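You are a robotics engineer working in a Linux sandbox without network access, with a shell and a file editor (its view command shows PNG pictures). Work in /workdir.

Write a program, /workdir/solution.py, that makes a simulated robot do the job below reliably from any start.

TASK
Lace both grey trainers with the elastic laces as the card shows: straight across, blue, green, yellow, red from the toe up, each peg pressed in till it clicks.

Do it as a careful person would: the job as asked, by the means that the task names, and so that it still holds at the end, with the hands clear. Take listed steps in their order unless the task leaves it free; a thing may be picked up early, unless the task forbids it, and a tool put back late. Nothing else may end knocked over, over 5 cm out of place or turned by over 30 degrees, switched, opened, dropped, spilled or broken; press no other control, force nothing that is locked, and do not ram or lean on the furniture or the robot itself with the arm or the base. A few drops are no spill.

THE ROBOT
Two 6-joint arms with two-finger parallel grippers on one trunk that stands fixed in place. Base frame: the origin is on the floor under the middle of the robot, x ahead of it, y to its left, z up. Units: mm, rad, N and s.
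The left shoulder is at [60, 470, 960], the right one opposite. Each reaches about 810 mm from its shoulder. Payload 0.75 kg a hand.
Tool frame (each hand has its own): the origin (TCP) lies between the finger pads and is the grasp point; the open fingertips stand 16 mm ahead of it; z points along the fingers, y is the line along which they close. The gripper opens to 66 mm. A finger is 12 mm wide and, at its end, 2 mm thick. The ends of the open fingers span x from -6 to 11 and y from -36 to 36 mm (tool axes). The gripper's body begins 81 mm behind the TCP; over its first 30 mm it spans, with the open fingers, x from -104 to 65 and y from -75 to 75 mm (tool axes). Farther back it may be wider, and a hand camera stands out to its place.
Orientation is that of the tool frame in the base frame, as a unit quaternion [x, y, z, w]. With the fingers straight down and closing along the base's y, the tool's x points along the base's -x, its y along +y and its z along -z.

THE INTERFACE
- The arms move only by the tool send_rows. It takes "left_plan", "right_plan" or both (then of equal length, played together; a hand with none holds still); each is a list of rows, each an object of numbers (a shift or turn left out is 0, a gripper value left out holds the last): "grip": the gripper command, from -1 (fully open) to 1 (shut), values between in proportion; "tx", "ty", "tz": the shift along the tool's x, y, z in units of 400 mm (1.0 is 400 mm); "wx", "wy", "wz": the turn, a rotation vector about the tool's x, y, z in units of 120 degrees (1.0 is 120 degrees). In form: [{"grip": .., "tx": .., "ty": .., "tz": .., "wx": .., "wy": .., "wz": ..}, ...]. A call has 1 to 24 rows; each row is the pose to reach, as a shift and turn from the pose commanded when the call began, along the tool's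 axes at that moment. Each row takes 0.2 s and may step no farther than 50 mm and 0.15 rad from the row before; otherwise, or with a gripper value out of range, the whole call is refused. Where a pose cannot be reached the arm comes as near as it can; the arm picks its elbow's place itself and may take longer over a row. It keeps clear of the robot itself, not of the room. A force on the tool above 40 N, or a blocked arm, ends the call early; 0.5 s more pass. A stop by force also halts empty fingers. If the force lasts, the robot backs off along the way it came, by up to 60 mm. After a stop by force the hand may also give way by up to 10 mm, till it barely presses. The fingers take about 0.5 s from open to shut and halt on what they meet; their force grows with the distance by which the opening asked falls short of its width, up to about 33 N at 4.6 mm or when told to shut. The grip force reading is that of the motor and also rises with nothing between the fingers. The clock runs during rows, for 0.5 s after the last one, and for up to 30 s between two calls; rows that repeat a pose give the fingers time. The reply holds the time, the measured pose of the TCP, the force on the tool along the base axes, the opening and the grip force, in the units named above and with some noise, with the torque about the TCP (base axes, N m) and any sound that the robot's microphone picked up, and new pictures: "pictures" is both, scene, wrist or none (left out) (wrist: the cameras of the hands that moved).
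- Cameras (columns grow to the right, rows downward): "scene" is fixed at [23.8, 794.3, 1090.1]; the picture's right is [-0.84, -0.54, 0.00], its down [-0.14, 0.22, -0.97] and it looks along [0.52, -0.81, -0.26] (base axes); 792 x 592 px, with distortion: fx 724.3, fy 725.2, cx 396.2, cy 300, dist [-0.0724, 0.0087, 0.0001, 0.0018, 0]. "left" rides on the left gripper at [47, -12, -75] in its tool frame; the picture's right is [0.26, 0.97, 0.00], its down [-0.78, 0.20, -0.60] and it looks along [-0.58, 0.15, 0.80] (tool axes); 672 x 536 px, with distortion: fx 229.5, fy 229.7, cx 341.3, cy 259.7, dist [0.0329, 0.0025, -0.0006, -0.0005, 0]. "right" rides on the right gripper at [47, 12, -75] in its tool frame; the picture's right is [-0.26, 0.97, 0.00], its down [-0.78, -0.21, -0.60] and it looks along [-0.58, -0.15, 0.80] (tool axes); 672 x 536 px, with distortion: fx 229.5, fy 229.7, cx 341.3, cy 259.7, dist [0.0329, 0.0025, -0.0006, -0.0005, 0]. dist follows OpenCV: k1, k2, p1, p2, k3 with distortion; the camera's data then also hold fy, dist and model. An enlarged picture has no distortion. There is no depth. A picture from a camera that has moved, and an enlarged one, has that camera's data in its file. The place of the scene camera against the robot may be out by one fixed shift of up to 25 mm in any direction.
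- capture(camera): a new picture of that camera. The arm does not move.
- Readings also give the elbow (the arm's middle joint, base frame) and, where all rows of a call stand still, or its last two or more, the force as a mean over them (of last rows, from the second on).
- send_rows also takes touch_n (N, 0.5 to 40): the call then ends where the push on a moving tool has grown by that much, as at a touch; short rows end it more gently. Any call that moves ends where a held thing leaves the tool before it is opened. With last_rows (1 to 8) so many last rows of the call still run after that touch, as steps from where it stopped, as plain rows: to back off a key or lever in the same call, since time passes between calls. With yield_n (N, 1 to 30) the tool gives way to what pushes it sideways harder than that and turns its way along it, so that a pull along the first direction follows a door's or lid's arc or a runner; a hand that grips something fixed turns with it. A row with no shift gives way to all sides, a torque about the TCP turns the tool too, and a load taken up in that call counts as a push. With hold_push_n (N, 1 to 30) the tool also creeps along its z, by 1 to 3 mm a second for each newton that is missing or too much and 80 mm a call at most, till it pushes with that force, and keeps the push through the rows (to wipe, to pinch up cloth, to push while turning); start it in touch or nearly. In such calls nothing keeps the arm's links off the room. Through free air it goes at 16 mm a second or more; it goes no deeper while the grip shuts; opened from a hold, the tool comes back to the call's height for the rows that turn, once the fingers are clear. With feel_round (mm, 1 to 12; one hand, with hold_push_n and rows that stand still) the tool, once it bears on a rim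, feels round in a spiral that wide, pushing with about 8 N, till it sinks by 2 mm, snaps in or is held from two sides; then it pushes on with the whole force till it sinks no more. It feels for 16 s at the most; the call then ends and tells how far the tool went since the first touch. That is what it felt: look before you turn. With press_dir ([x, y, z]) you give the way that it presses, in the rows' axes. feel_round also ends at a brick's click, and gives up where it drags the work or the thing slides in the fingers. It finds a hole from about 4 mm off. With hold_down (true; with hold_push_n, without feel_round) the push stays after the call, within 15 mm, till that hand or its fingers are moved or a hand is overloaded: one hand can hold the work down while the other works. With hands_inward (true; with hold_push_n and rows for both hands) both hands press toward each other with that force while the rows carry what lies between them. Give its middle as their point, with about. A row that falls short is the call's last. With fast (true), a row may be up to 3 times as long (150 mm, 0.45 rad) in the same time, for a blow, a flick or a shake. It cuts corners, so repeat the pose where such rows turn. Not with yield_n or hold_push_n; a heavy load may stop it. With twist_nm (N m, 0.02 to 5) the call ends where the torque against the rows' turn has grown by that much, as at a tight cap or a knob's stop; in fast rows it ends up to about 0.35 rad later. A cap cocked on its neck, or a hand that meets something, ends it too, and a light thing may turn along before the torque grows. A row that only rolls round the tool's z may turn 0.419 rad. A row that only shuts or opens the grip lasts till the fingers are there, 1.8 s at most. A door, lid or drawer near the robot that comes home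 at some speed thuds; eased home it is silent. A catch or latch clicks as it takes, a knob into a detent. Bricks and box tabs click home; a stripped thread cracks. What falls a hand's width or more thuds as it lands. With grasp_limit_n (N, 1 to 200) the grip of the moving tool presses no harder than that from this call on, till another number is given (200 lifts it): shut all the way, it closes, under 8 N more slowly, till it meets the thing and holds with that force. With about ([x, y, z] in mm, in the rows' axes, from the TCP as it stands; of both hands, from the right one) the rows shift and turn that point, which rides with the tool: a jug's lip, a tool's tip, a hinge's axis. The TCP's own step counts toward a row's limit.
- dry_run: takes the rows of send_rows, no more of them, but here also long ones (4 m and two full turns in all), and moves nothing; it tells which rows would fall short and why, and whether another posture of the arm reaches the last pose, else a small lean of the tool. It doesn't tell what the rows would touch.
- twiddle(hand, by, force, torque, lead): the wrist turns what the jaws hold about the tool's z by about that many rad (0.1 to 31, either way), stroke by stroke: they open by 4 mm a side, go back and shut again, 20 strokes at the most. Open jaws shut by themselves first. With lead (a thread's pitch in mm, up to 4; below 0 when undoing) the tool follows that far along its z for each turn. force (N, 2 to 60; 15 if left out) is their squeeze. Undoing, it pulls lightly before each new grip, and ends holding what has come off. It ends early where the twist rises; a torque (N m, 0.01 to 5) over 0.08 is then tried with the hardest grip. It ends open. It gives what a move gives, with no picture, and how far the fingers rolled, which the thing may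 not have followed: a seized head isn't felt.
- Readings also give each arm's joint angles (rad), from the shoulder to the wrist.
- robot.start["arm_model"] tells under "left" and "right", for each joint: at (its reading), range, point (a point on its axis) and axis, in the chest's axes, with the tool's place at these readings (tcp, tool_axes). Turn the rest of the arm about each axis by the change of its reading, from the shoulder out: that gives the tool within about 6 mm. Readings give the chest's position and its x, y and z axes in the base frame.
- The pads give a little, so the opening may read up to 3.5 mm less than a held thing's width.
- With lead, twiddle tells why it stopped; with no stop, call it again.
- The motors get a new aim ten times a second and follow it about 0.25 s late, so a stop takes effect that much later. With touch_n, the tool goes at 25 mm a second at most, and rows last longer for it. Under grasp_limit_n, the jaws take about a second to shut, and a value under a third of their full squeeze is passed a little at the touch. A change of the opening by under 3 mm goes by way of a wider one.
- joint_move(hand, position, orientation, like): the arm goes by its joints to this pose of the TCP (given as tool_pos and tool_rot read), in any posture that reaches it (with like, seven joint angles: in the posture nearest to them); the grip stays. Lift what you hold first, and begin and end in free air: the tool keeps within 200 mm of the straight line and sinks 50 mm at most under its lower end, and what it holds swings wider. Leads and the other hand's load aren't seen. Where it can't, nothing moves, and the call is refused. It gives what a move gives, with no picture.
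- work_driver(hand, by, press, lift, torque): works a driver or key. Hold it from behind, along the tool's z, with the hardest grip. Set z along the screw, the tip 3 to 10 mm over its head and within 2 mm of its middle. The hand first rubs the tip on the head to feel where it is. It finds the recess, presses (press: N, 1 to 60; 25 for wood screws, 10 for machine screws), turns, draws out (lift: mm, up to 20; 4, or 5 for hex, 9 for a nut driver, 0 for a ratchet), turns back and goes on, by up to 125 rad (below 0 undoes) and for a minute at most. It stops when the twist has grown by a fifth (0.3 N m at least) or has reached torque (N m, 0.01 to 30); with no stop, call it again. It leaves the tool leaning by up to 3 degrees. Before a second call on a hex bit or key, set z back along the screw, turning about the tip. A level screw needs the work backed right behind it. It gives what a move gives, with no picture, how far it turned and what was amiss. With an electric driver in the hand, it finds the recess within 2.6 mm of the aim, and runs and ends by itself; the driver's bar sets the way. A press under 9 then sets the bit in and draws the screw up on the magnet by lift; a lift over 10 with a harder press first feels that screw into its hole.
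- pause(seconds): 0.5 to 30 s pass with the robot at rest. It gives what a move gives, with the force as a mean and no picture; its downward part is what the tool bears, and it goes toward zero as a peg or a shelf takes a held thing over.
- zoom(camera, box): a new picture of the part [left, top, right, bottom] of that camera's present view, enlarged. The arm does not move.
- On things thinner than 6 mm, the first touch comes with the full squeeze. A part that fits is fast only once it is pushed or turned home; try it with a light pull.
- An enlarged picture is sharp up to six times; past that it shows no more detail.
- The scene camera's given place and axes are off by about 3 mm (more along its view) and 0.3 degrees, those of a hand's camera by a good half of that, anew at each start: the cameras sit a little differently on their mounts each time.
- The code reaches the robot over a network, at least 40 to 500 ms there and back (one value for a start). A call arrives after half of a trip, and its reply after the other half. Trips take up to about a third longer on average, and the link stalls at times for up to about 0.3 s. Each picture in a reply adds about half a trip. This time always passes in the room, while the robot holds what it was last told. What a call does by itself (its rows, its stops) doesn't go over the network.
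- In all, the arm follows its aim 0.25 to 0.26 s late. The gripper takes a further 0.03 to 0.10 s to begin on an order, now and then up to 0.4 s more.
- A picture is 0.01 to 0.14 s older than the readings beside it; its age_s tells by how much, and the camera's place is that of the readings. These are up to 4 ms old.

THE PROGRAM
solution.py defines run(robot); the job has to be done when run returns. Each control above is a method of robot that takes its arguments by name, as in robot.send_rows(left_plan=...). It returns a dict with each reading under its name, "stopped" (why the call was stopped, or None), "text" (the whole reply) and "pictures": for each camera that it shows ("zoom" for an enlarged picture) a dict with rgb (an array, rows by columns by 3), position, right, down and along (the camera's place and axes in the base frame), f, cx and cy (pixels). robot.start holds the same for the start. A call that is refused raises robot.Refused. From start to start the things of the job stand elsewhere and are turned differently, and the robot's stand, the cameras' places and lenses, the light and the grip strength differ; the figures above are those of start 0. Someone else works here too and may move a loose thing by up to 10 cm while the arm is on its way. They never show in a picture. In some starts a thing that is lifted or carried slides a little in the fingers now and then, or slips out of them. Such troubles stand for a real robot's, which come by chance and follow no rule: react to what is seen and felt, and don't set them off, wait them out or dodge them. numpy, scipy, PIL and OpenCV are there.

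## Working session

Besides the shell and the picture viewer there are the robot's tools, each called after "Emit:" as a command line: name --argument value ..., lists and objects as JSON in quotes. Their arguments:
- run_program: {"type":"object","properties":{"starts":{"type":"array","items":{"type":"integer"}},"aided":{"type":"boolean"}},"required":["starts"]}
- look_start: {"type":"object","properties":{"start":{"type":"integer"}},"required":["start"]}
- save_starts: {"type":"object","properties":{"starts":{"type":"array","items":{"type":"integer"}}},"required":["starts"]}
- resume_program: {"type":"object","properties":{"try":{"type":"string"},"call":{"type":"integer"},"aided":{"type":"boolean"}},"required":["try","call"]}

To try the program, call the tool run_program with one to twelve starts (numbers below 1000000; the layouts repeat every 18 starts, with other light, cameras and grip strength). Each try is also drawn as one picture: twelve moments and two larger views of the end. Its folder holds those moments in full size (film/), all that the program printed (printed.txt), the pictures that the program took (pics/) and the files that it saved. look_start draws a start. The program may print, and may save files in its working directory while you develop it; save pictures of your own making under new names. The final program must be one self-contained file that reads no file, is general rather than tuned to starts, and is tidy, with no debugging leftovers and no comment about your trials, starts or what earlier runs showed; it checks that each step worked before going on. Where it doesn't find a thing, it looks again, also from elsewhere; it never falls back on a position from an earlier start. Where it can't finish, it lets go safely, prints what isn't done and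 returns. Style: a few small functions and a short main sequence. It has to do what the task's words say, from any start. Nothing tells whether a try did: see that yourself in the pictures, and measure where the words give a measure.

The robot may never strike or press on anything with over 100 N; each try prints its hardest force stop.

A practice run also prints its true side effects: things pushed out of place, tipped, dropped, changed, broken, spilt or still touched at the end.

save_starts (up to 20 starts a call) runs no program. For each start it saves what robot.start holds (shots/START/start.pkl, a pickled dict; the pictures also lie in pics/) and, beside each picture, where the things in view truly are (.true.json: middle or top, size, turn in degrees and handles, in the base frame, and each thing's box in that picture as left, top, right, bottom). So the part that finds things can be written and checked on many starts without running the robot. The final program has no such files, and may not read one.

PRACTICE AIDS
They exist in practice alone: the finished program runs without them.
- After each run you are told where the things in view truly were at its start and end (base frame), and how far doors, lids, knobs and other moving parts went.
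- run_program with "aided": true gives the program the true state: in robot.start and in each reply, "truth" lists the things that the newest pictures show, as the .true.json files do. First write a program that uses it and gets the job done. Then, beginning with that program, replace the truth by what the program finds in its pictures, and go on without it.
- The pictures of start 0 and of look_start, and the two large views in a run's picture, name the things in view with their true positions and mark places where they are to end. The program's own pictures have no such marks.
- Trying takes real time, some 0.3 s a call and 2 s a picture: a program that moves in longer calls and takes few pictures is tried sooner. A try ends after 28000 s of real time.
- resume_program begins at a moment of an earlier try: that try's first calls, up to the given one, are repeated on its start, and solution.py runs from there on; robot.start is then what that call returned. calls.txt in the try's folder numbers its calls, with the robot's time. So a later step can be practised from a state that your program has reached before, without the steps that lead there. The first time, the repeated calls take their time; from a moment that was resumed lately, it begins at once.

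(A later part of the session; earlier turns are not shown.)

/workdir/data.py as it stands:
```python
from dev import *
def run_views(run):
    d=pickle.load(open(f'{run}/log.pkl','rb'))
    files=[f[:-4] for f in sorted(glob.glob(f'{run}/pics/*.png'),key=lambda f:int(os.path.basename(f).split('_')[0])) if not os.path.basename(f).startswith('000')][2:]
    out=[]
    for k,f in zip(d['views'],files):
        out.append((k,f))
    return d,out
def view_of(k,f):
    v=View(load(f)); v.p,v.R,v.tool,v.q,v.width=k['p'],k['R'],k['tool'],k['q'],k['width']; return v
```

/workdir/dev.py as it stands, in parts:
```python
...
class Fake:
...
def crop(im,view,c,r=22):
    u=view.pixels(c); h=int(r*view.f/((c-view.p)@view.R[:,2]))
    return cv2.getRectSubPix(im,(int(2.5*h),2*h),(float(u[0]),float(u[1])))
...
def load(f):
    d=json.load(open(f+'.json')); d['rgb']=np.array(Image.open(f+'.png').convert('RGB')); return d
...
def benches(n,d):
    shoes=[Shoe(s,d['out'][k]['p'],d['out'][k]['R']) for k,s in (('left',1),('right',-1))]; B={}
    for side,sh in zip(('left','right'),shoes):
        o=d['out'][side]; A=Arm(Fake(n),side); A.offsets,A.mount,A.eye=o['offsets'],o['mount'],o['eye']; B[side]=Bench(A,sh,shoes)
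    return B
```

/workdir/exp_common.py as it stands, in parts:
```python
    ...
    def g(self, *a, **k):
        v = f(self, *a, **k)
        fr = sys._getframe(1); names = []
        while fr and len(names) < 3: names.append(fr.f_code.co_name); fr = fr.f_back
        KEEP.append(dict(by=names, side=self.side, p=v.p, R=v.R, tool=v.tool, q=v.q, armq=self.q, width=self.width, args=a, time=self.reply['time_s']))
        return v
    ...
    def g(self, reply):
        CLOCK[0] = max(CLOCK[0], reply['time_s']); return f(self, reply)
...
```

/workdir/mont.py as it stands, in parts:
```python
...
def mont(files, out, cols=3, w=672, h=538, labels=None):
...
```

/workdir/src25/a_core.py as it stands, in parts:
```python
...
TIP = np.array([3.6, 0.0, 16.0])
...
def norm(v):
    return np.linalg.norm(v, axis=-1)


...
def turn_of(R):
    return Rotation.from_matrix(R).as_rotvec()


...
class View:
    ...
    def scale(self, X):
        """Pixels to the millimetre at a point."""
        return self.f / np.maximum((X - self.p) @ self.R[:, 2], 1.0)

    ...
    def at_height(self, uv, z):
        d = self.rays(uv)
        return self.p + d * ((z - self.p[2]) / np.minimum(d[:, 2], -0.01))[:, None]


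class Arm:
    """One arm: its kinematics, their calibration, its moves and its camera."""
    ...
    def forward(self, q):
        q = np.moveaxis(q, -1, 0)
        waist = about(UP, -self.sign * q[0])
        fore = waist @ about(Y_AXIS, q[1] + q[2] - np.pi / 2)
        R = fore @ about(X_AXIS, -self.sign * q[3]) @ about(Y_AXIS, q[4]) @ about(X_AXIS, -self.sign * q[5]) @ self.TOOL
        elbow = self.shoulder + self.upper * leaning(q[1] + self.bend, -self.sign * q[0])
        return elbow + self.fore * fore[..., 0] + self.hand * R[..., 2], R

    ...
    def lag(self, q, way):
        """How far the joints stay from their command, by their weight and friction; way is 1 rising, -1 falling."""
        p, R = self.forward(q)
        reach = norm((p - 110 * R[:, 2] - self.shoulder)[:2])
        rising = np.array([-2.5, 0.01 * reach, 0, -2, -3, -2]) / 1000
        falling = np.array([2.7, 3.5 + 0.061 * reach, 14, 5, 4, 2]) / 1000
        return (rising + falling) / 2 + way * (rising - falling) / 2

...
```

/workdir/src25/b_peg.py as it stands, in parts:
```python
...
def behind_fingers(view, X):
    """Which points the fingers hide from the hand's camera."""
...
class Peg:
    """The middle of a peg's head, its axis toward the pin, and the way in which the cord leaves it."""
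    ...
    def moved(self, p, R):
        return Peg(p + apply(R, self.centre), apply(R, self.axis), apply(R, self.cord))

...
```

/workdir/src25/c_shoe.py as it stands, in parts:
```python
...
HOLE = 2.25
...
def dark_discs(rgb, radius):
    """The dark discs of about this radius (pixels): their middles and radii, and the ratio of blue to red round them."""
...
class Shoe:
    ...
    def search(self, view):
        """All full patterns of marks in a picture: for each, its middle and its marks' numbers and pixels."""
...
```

```bash
cd /workdir; cat > t46.py <<'E'
from data import *
im=np.full((800,1800,3),255,np.uint8); ALL=[]
for n in (7,13):
    d=pickle.load(open(f'runs/026_start{n}/log.pkl','rb')); A={s:Arm(Fake(n),s) for s in ('left','right')}
    for s,qc,q,F,M,dd,xy in d['moves']:
        a=A[s]; p,R=a.forward(q+np.vstack([np.zeros(6),1e-5*np.eye(6)]))
        J=np.c_[(p[1:]-p[0])/1e-5/1000,turn_of(R[1:]@R[0].T)/1e-5]
        tau=J@np.r_[F,M]; de=q-qc-a.lag(q,0); ALL.append((n,s,xy,tau,de))
        if n==7 and s=='left': print(np.round(dd),F,M,(de*1000).round(),tau, (p[0]+R[0]@TIP).round(1))
T=np.array([a[3] for a in ALL]); D=np.array([a[4] for a in ALL])
for j in range(6):
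    k=np.polyfit(T[:,j],D[:,j],1); print(j,'kp',1/k[0],'off',k[1],'res',np.std(D[:,j]-np.polyval(k,T[:,j])),'range',np.ptp(D[:,j]))
    for a in ALL:
        cv2.circle(im,(int(300+600*(j%3)+280*a[3][j]/abs(T[:,j]).max()),int(200+400*(j//3)-180*a[4][j]/abs(D[:,j]).max())),3,{(7,'left'):(255,0,0),(7,'right'):(0,160,0),(13,'left'):(0,0,255),(13,'right'):(0,0,0)}[a[:2]],-1)
cv2.imwrite('v/a.png',im)
E
python t46.py
```

```text
[  0   0 -10] [-3.4  0.8  4.9] [-0.13  0.26  0.01] [  2. -14.   2.   0.  -7.   6.] [ 0.18 -1.69  0.12  0.12 -0.    0.11] [561.7 298.6 761.6]
[  0   0 -20] [-5.8  4.2 12.9] [-0.85  0.83 -0.38] [ -3. -26.  -3.   8.  -2.  25.] [-0.7  -4.94 -0.56  0.28  0.19  0.39] [566.4 298.9 759.9]
[  0   0 -25] [-2.6  2.  18.9] [-1.08  1.08 -0.37] [ -6. -36. -13.  -7.   3.  57.] [-0.17 -8.69 -3.69  0.06  0.87  0.59] [568.3 298.7 760.2]
[  0   0 -30] [-7.5  4.3 25.6] [-1.42  1.49 -0.55] [ -7. -48.  -9.  -5.   2.  65.] [ -0.3  -10.92  -3.27   0.22   0.86   0.74] [568.9 298.8 759.7]
[  0   0 -35] [-12.8   8.3  30. ] [-1.76  2.   -1.1 ] [-10. -53.  -5.  10.  -7.  45.] [ -0.85 -11.74  -1.75   0.28   0.44   0.66] [572.8 298.4 759. ]
[  0   0 -40] [-10.1   7.6  34.7] [-2.03  2.48 -1.32] [-10. -63. -16.  13.   3.  56.] [ -0.76 -14.46  -3.91   0.07   0.83   0.76] [574.7 299.  759.6]
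[  0   0 -10] [-6.4  0.8  2.9] [ 0.05  0.2  -0.12] [ -3. -14.   5.  -5.   6.  -1.] [ 0.53 -0.16  1.7  -0.24  1.25 -0.04] [600.1 330.5 759.8]
[  0   0 -20] [-1.9  0.4  2.3] [ 0.04  0.19 -0.15] [ -4. -14.  -1.  -5.   8.   1.] [ 0.19 -0.68  0.24 -0.09  0.48 -0.07] [599.3 330.3 749.8]
[  0   0 -25] [-3.9  1.2  3.8] [-0.01  0.2  -0.14] [ -2. -14.   3.  -3.   7.   0.] [ 0.01 -1.07  0.58 -0.12  0.76 -0.04] [600.6 329.5 745.6]
[  0   0 -30] [ 1.5 -0.3  2.6] [-0.17  0.16 -0.09] [  1. -15.  -7.  -5.   6.  -3.] [ 0.05 -1.59 -1.18  0.3  -0.07  0.03] [599.6 329.7 740.2]
[  0   0 -35] [-13.8   2.8  13.4] [ 0.04  0.15 -0.11] [  1. -25.   9. -12.  11.   7.] [ 0.43 -4.23  1.54 -0.15  2.13 -0.05] [600.  329.8 739.8]
[  0   0 -40] [-17.8   4.7  18.8] [ 0.04  0.15 -0.05] [ -2. -34.   6. -11.  17.   9.] [-0.14 -6.34  1.51 -0.15  2.54  0.  ] [601.9 330.2 739.8]
[  0   0 -45] [-22.2   6.   25.1] [-0.05  0.31 -0.19] [ -7. -43.   7.  -8.  22.   9.] [-0.13 -8.72  1.5  -0.11  3.3  -0.03] [603.2 330.3 739.8]
0 kp 122.77585640479816 off -0.0006743864479079448 res 0.0040052605073548206 range 0.03064839164306421
1 kp 297.75990202485247 off -0.00935460925478422 res 0.004704133748258296 range 0.06812664691640218
2 kp 272.5726902898856 off 0.0011808008116045345 res 0.0027575163400278143 range 0.04448864101310468
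3 kp 60.23318703962423 off -0.0017703816447330102 res 0.007305179224992697 range 0.04823475194413085
4 kp 191.36454611524854 off -0.0010471002373166228 res 0.005553634937085463 range 0.034109309465602866
5 kp 13.597883786919223 off 0.001960788566045994 res 0.009083278549932869 range 0.11127077952214232
```

View /workdir/v/a.png

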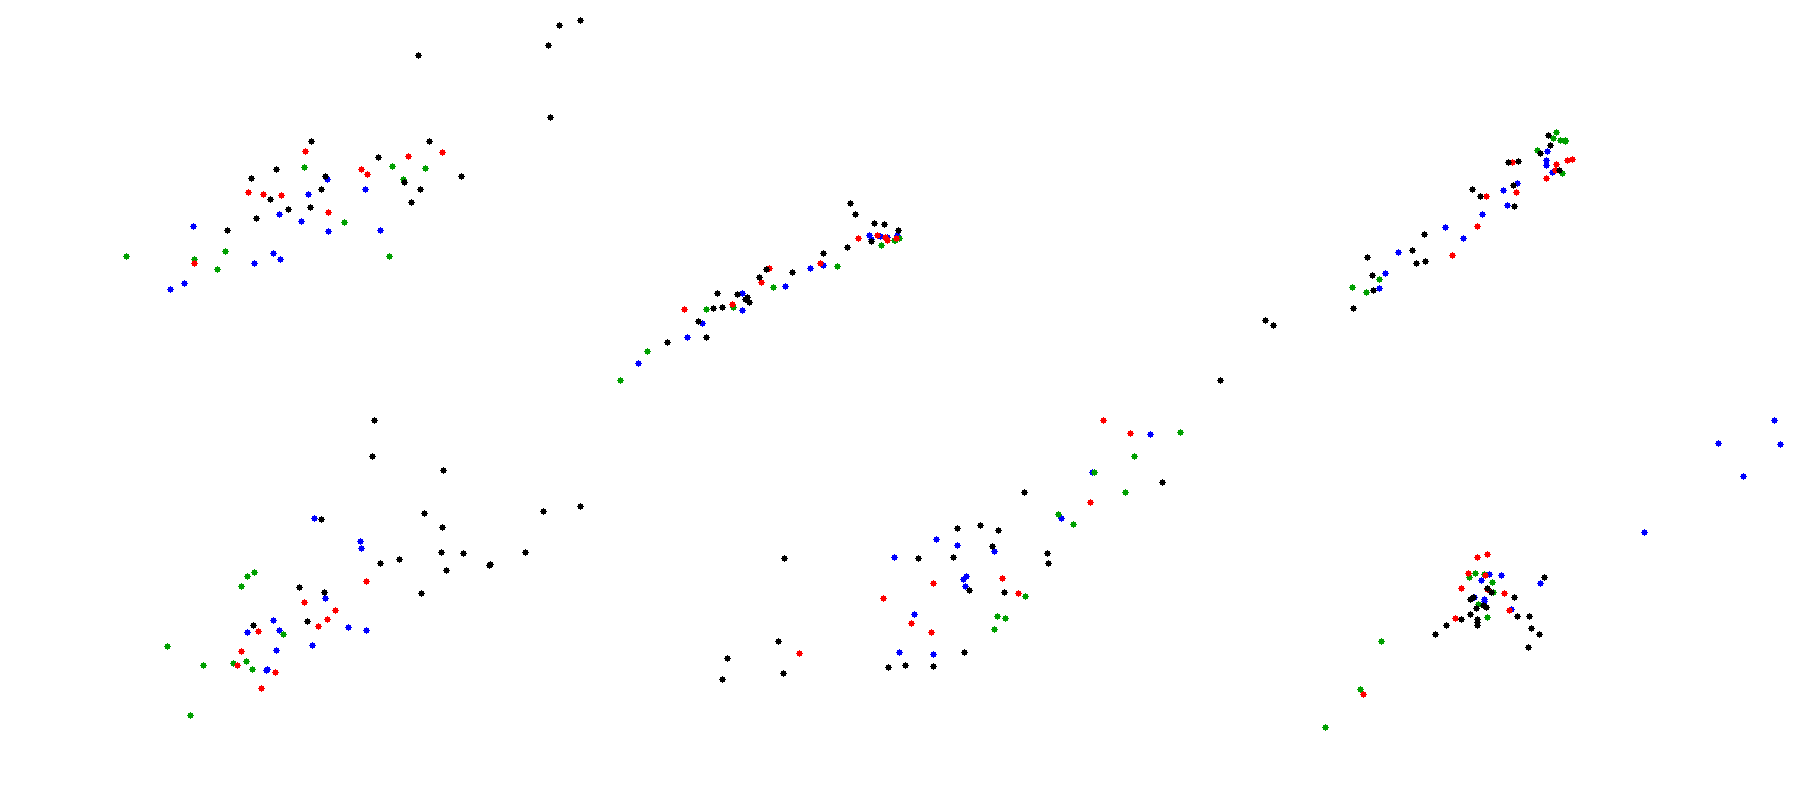

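```bash
cd /workdir
cat > t47.py <<'E'
from data import *
import re
def hovers(run,n):
    """hover views with the shoe pose replayed from the log"""
    d,vs=run_views(f'runs/{run}_start{n}'); B=benches(n,d); L=open(f'runs/{run}_start{n}/log.txt').read().split('\n'); out=[]
    for j,l in enumerate(L):
        w=l.split()
        if len(w)>3 and w[2]=='seat':
            i=int(w[1][1:]); kk,f=vs[i-1]; k=int(w[3]); pr=L[j+1]
            m=re.search(r'\[\[(.*?)\]',pr)
            out.append(dict(i=i,k=k,kk=kk,f=f,ok=pr.endswith('True'),bench=B[kk['side']]))
    return out
if __name__=='__main__':
    ims=[];lab=[]
    for n in (0,1,3,5,6,9,10,15,16):
        H=hovers('025',n)
        for h in H[::4][:5]:
            v=view_of(h['kk'],h['f']); g=Peg(*h['kk']['held']).moved(*v.tool)
            ims.append(crop((255*(v.rgb/255.)**.8).astype(np.uint8),v,g.centre+18*g.axis,9)); lab.append(f"{n} #{h['i']} k{h['k']} {h['ok']}")
    mont(ims,'v/a.png',9,210,168,lab); print(v.rgb.shape,v.scale(g.centre))
E
python t47.py
```

```text
(538, 672, 3) 7.511817298340027
```

View /workdir/v/a.png

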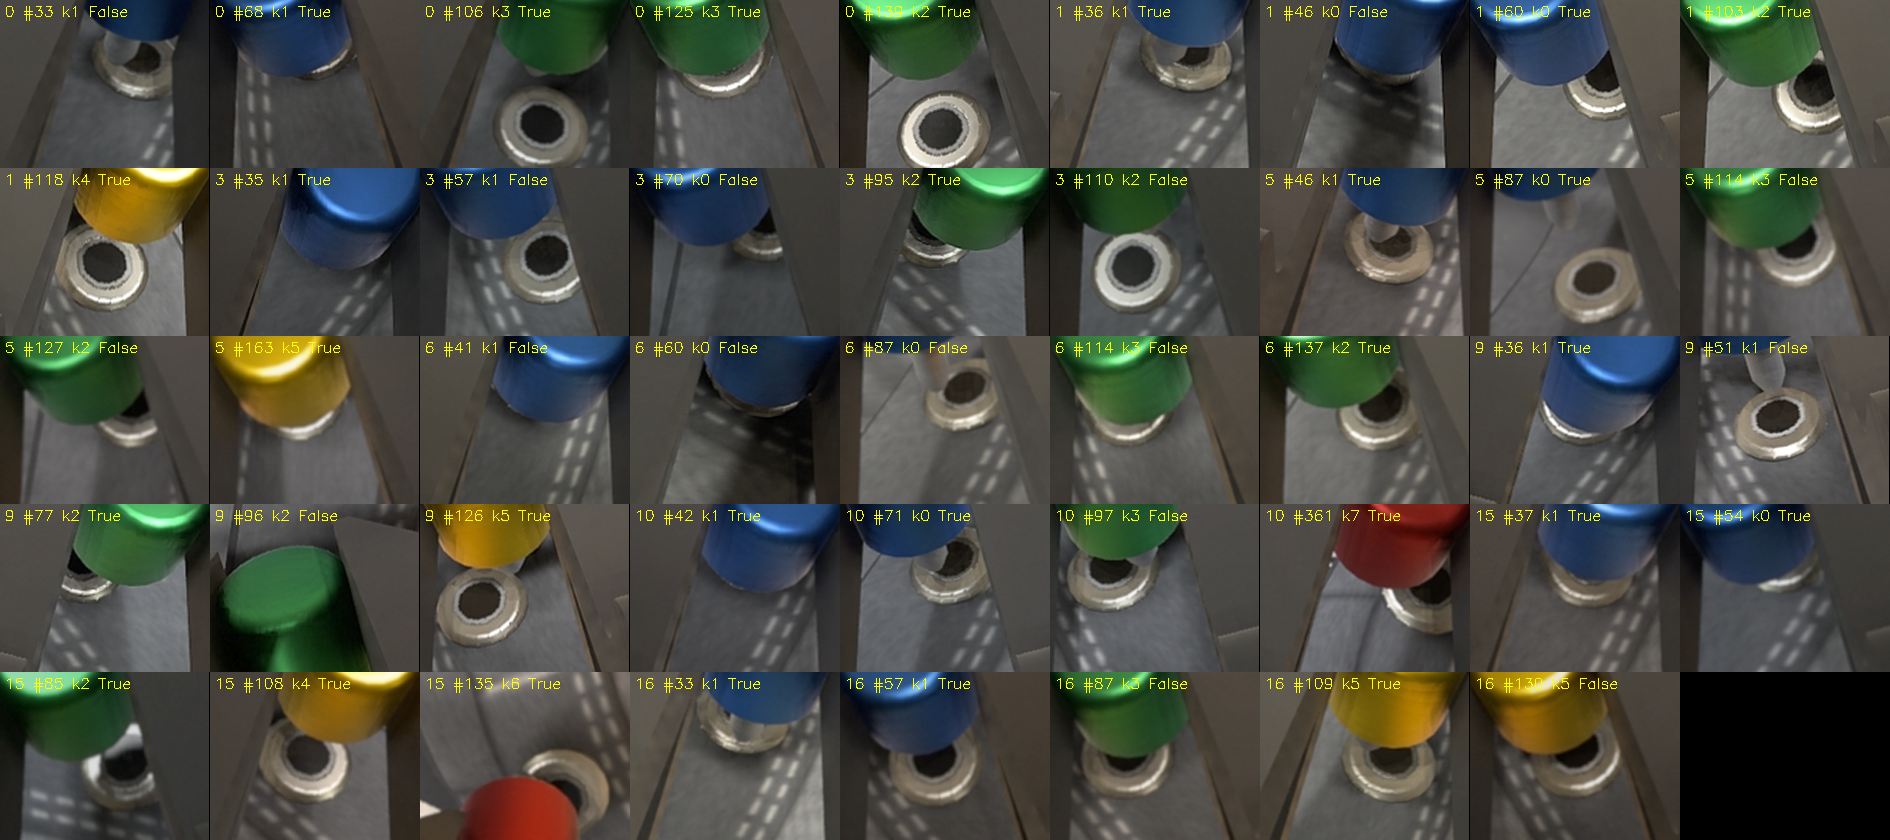

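```bash
cd /workdir; cat > t48.py <<'E'
from data import *
for n,i in ((0,106),(0,139),(3,110),(5,87),(9,51),(9,126),(10,98),(1,118),(15,108),(3,57)):
    d,vs=run_views(f'runs/025_start{n}'); kk,f=vs[i-1]; v=view_of(kk,f); g=Peg(*kk['held']).moved(*v.tool); X=g.centre+18*g.axis
    D=dark_discs(v.rgb,HOLE*v.scale(X)); P=v.at_height(D[:,:2],X[2]); j=norm(P-X)<12
    print(n,i,D[j],D[j,2]/HOLE/v.scale(P[j]),behind_fingers(v,P[j]),(P[j]-v.tool[0])@v.tool[1])
E
python t48.py; grep -h " #106 \| #139 " runs/025_start0/log.txt | grep shoe
```

```text
0 106 [[306.43 412.83  15.9    1.02]] [1.04] [ True] [[-15.67   2.6   17.12]]
0 139 [[369.72 409.43  16.3    0.96]] [1.05] [ True] [[-15.36  -1.27  16.82]]
3 110 [[349.56 409.5   16.29   1.07]] [1.06] [ True] [[-13.45  -2.74  21.03]]
5 87 [[392.66 440.21  15.8    0.92]] [1.] [ True] [[-16.42   1.71  13.76]]
9 51 [[364.46 414.88  16.28   0.96]] [1.03] [ True] [[-13.71  -0.71  14.4 ]]
9 126 [[334.98 395.03  15.8    0.52]] [1.03] [ True] [[-13.6   -4.84  19.98]]
10 98 [[376.53 445.89  16.23   0.96]] [1.03] [ True] [[-19.     1.11  15.18]]
1 118 [[302.59 391.34  16.01   0.63]] [1.08] [ True] [[-13.42   0.17  21.57]]
15 108 [[296.36 396.92  16.31   0.52]] [1.07] [ True] [[-11.42  -1.03  21.33]]
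3 57 [[384.52 410.    15.47   1.33]] [1.01] [ True] [[-13.44   2.28  23.11]]
817 #106   shoe [[]] [0. 0.] 0.0 []
1131 #139   shoe [[1]] [0.6 0.1] -0.0 [0.]
```

```bash
cd /workdir; grep -B5 "out of reach" runs/025_start*/log.txt | grep -v " shoe \|track\|seated" | sed 's/runs.025_start//;s/.log.txt//' | cut -c1-120; python - <<'E'
from data import *
A=Arm(Fake(0),'left'); print(A.limits,A.bend,A.upper,A.fore,A.hand)
E
```

```text
0-152 #33   held [ 8.2  0.3 16.5] was [ 7.8 17.4] [75. 75.  5.] 2 10.0 true [-0.1  4.  -2.1] tilt 20/18
0-152 #33   seat 1 [50.  6.]
0:152 #33  FAILED a pose is out of reach
--
0-553 #75   at [0.1 1.4 0. ] 0 width 10.6
0-558 #76   held [ 2.6  0.  14.2] was [ 2.8 14.1] [66. 65.  5.] 1 10.6 
0-558 #76   seat 0 [20.  0.]
0:558 #76  FAILED a pose is out of reach
--
0-1323 #157   seat 4 [10.  0.]
0-1333 #157   press 0 [[0.4 -0.1 -11.0] 0 [0.6 -1.6 -8.1] [1.0 -2.2 -8.0] [0.5 -2.9 -7.6] [0.3 -2.9 -7.4] [0.1 -3.1 -7.4
0-1335 #158   held [ 5.9  0.2 12.1] was [ 5.7 12.6] [65. 65.  5.] 3 10.2 true [-1.4  3.5 -1.9] tilt 19/19
0-1335 #158   seat 4 [20.  0.]
0:1335 #158  FAILED a pose is out of reach
--
10-457 #66   at [0.6 0.6 0.3] 2 width 10.6
10-462 #67   held [ 2.2 -0.  13.4] was [ 2.2 13.7] [76. 75.  1.] 1 10.6 true [ 6.5 -1.2  0.7] tilt 19/20
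10-462 #67   seat 0 [0. 0.]
10:462 #67  FAILED a pose is out of reach
--
10-621 #83   at [ 1.7 -0.5 -1.9] 5 width 10.9
10-626 #84   held [ 1.6  0.  15.9] was [ 1.2 16.1] [66. 65.  6.] 1 10.9 true [ 0.9 -1.3 -0.1] tilt 16/15
10-626 #84   seat 2 [10.  0.]
10:626 #84  FAILED a pose is out of reach
--
16-192 #36   at [-0.2 -0.9 -1. ] 0 width 10.3
16-198 #37   held [ 1.1 -0.  14.4] was [ 3.1 15.2] [52. 55. 18.] 0 10.3 true [-1.7  1.9  0.9] tilt 14/15
16-198 #37   seat 0 [0. 0.]
16:198 #37  FAILED a pose is out of reach
--
3-184 #38   at [ 0.1 -0.   0.2] 0 width 10.9
3-189 #39   held [ 0.6  0.1 12.3] was [ 2.9 14.1] [55. 55. 12.] 1 10.9 true [ 1.2  0.4 -0. ] tilt 16/18
3-189 #39   seat 0 [10.  0.]
3:189 #39  FAILED a pose is out of reach
--
3-478 #69   at [-0.1 -0.9 -1. ] 0 width 10.4
3-483 #70   held [ 1.3  0.1 14.6] was [ 3.  15.1] [62. 65.  6.] 1 10.3 
3-483 #70   seat 0 [20.  0.]
3:483 #70  FAILED a pose is out of reach
--
3-872 #110   seat 2 [0. 0.]
3-884 #110   press 0 [[-0.0 0.2 -11.1] 2 [0.5 -0.2 -7.8] [0.3 0.1 -5.6] [0.7 1.3 -5.2] [0.8 1.6 -4.5] [0.6 1.6 -3.0] [0.
3-886 #111   held [ 6.8 -0.1 14.8] was [ 4.1 14.3] [65. 67.  3.] 5 10.2 
3-886 #111   seat 2 [10.  0.]
3:886 #111  FAILED a pose is out of reach
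--
3-916 #114   at [-0.1 -1.   0.1] 0 width 10.4
3-922 #115   held [ 4.3  0.1 14.5] was [ 4.4 14.1] [-62. -55.   3.] 1 10.4 
3-922 #115   seat 2 [10.  0.]
3:922 #115  FAILED a pose is out of reach
--
5-853 #126   at [ 0.  -0.3 -0.6] 2 width 10.6
5-856 #127   held [ 1.2  0.  14.3] was [ 2.9 14.8] [55. 55. 11.] 1 10.6 true [ 9.2 -2.  -1.2] tilt 14/14
5-856 #127   seat 2 [20.  0.]
5:856 #127  FAILED a pose is out of reach
--
9-1338 #181   at [-0.3  1.  -0.6] 0 width 10.5
9-1344 #182   held [ 2.1 -0.1 13.7] was [ 3.2 14.7] [66. 65.  6.] 13 10.5 
9-1344 #182   seat 6 [20.  0.]
9:1344 #182  FAILED a pose is out of reach
[[-3.05  3.05]
 [-1.82  1.22]
 [ 0.03  3.11]
 [-3.05  3.05]
 [-1.83  2.2 ]
 [-3.05  3.05]] 0.19593403783878305 305.83363124417826 300.02461565678243 199.72668825172062
```

```bash
cd /workdir && ls && ls src && wc -l src/*.py && cat mk.sh exp25.py exp_common.py ed.py
```

```text
body3.pkl
body5.pkl
cam.py
data.py
dev.py
ed.py
exp.py
exp22.py
exp25.py
exp_common.py
eye.py
held022.pkl
held_data.py
kin.py
lib0.py
mk.sh
mont.py
pics
plot.py
runs
sc.pkl
shots
show.py
show2.py
solution.py
src
src25
src_old
st.py
start0
t1.py
t10.py
t11.py
t12.py
t13.py
t14.py
t15.py
t16.py
t17.py
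t18.py
t19.py
t2.py
t20.py
t21.py
t22.py
t23.py
t24.py
t25.py
t26.py
t27.py
t28.py
t29.py
t3.py
t30.py
t31.py
t32.py
t33.py
t34.py
t35.py
t36.py
t37.py
t38.py
t39.py
t4.py
t40.py
t41.py
t42.py
t43.py
t44.py
t45.py
t46.py
t47.py
t48.py
t5.py
t6.py
t7.py
t8.py
t9.py
v
a_core.py
b_peg.py
c_shoe.py
d_bench.py
e_plan.py
f_act.py
g_main.py
  288 src/a_core.py
  237 src/b_peg.py
  233 src/c_shoe.py
  217 src/d_bench.py
  122 src/e_plan.py
  186 src/f_act.py
   43 src/g_main.py
 1326 total
cat src/*.py exp_common.py exp.py > solution.py

OUT = {}
main = run
def run(robot):
    t0 = time.process_time(); LEVEL[0] = 0
    try: main(Watch(robot))
    except Exception: say(traceback.format_exc()[-700:], level=0)
    finally: dump(out=OUT); print('cpu', round(time.process_time() - t0))

import pickle, time, sys, traceback
np.set_printoptions(suppress=True, linewidth=200, precision=1)
KEEP, LOG, LINES, CLOCK, LEVEL = [], [], [], [0.0], [1]
def say(*a, level=1):
    line = '%.0f #%d ' % (CLOCK[0], len(KEEP)) + ' '.join(str(x) for x in a)
    LINES.append(line)
    if level <= LEVEL[0]: print(line)
def stop_text(reply):
    keys = tuple(k + ':' for k in reply)
    return [l[:150] for l in reply['text'].split('\n') if not l.startswith(keys) or l.startswith('stopped')]
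def describe(bench, peg):
    q = peg.seen_from(bench.shoe.p, bench.shoe.R); s = [1, bench.arm.sign, 1]
    return '(%.0f %.0f %.0f|%.1f %.1f %.1f|%.1f %.1f %.1f)' % (*(q.centre * s), *(q.axis * s), *(q.cord * s))
def describe_grip(bench, peg, R):
    z = peg.axes().T @ R[:, 2]
    return 'roll %.0f slant %.0f flip %d lean %.0f' % (np.degrees(np.arctan2(z[1], z[0])), np.degrees(np.arccos(z[2])), R[:, 0] @ peg.axis > 0, np.degrees(angle(-R[:, 2], UP)))
def keeping(f):
    def g(self, *a, **k):
        v = f(self, *a, **k)
        fr = sys._getframe(1); names = []
        while fr and len(names) < 3: names.append(fr.f_code.co_name); fr = fr.f_back
        KEEP.append(dict(by=names, side=self.side, p=v.p, R=v.R, tool=v.tool, q=v.q, armq=self.q, width=self.width, args=a, time=self.reply['time_s']))
        return v
    return g
Arm.zoom = keeping(Arm.zoom)
def noting(f):
    def g(self, reply):
        CLOCK[0] = max(CLOCK[0], reply['time_s']); return f(self, reply)
    return g
Arm.note = noting(Arm.note)
def dump(**more):
    pickle.dump(dict(views=KEEP, moves=LOG, **more), open('log.pkl', 'wb')); open('log.txt', 'w').write('\n'.join(LINES) + '\n')
def revive(robot, run, side):
    n = run.split('start')[1]; d = pickle.load(open(f'/workdir/runs/{run}/log.pkl', 'rb')); o = d['out'][side]
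    robot.start.setdefault('arm_model', pickle.load(open(f'/workdir/shots/{int(n)}/start.pkl', 'rb'))['arm_model'])
    A = Arm(robot, side); A.offsets, A.mount = o['offsets'], o['mount']; A.note(A.reply)
    shoe = Shoe(A.sign, o['p'], o['R']); other = Shoe(-A.sign, o['p'] - [0, 170 * A.sign, 0], o['R'])
    A.grip = 1.0 if A.width < 13 else 1 - A.width / 33
    return Bench(A, shoe, [shoe, other][::A.sign]), d
TRUTH = [None]
def versus(arm, colour, peg):
    t = [t for t in TRUTH[0] or [] if t['name'] == colour + ' lace peg' and norm(t['centre'] - peg.centre) < 12]
    if not t: return ''
    t = t[0]; return 'true %s tilt %d/%d' % (np.array(t['centre']) - peg.centre - 4 * peg.axis, t.get('tilt', 0), np.degrees(angle(-peg.axis, UP)))
class Watch:
    def __init__(s, robot): s.robot = robot
    def __getattr__(s, k): return getattr(s.robot, k)
    def zoom(s, **k):
        r = s.robot.zoom(**k); TRUTH[0] = r.get('truth'); return r
def sub(f, a, b):
    s = open(f).read(); assert s.count(a) == 1, (f, a, s.count(a)); open(f, 'w').write(s.replace(a, b))
def between(f, a, b, new):
    s = open(f).read(); i = s.index(a); j = s.index(b, i) if b else len(s); open(f, 'w').write(s[:i] + new + s[j:])
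A, B, C, D, E, F, G = ['src/' + n + '.py' for n in ('a_core', 'b_peg', 'c_shoe', 'd_bench', 'e_plan', 'f_act', 'g_main')]
```

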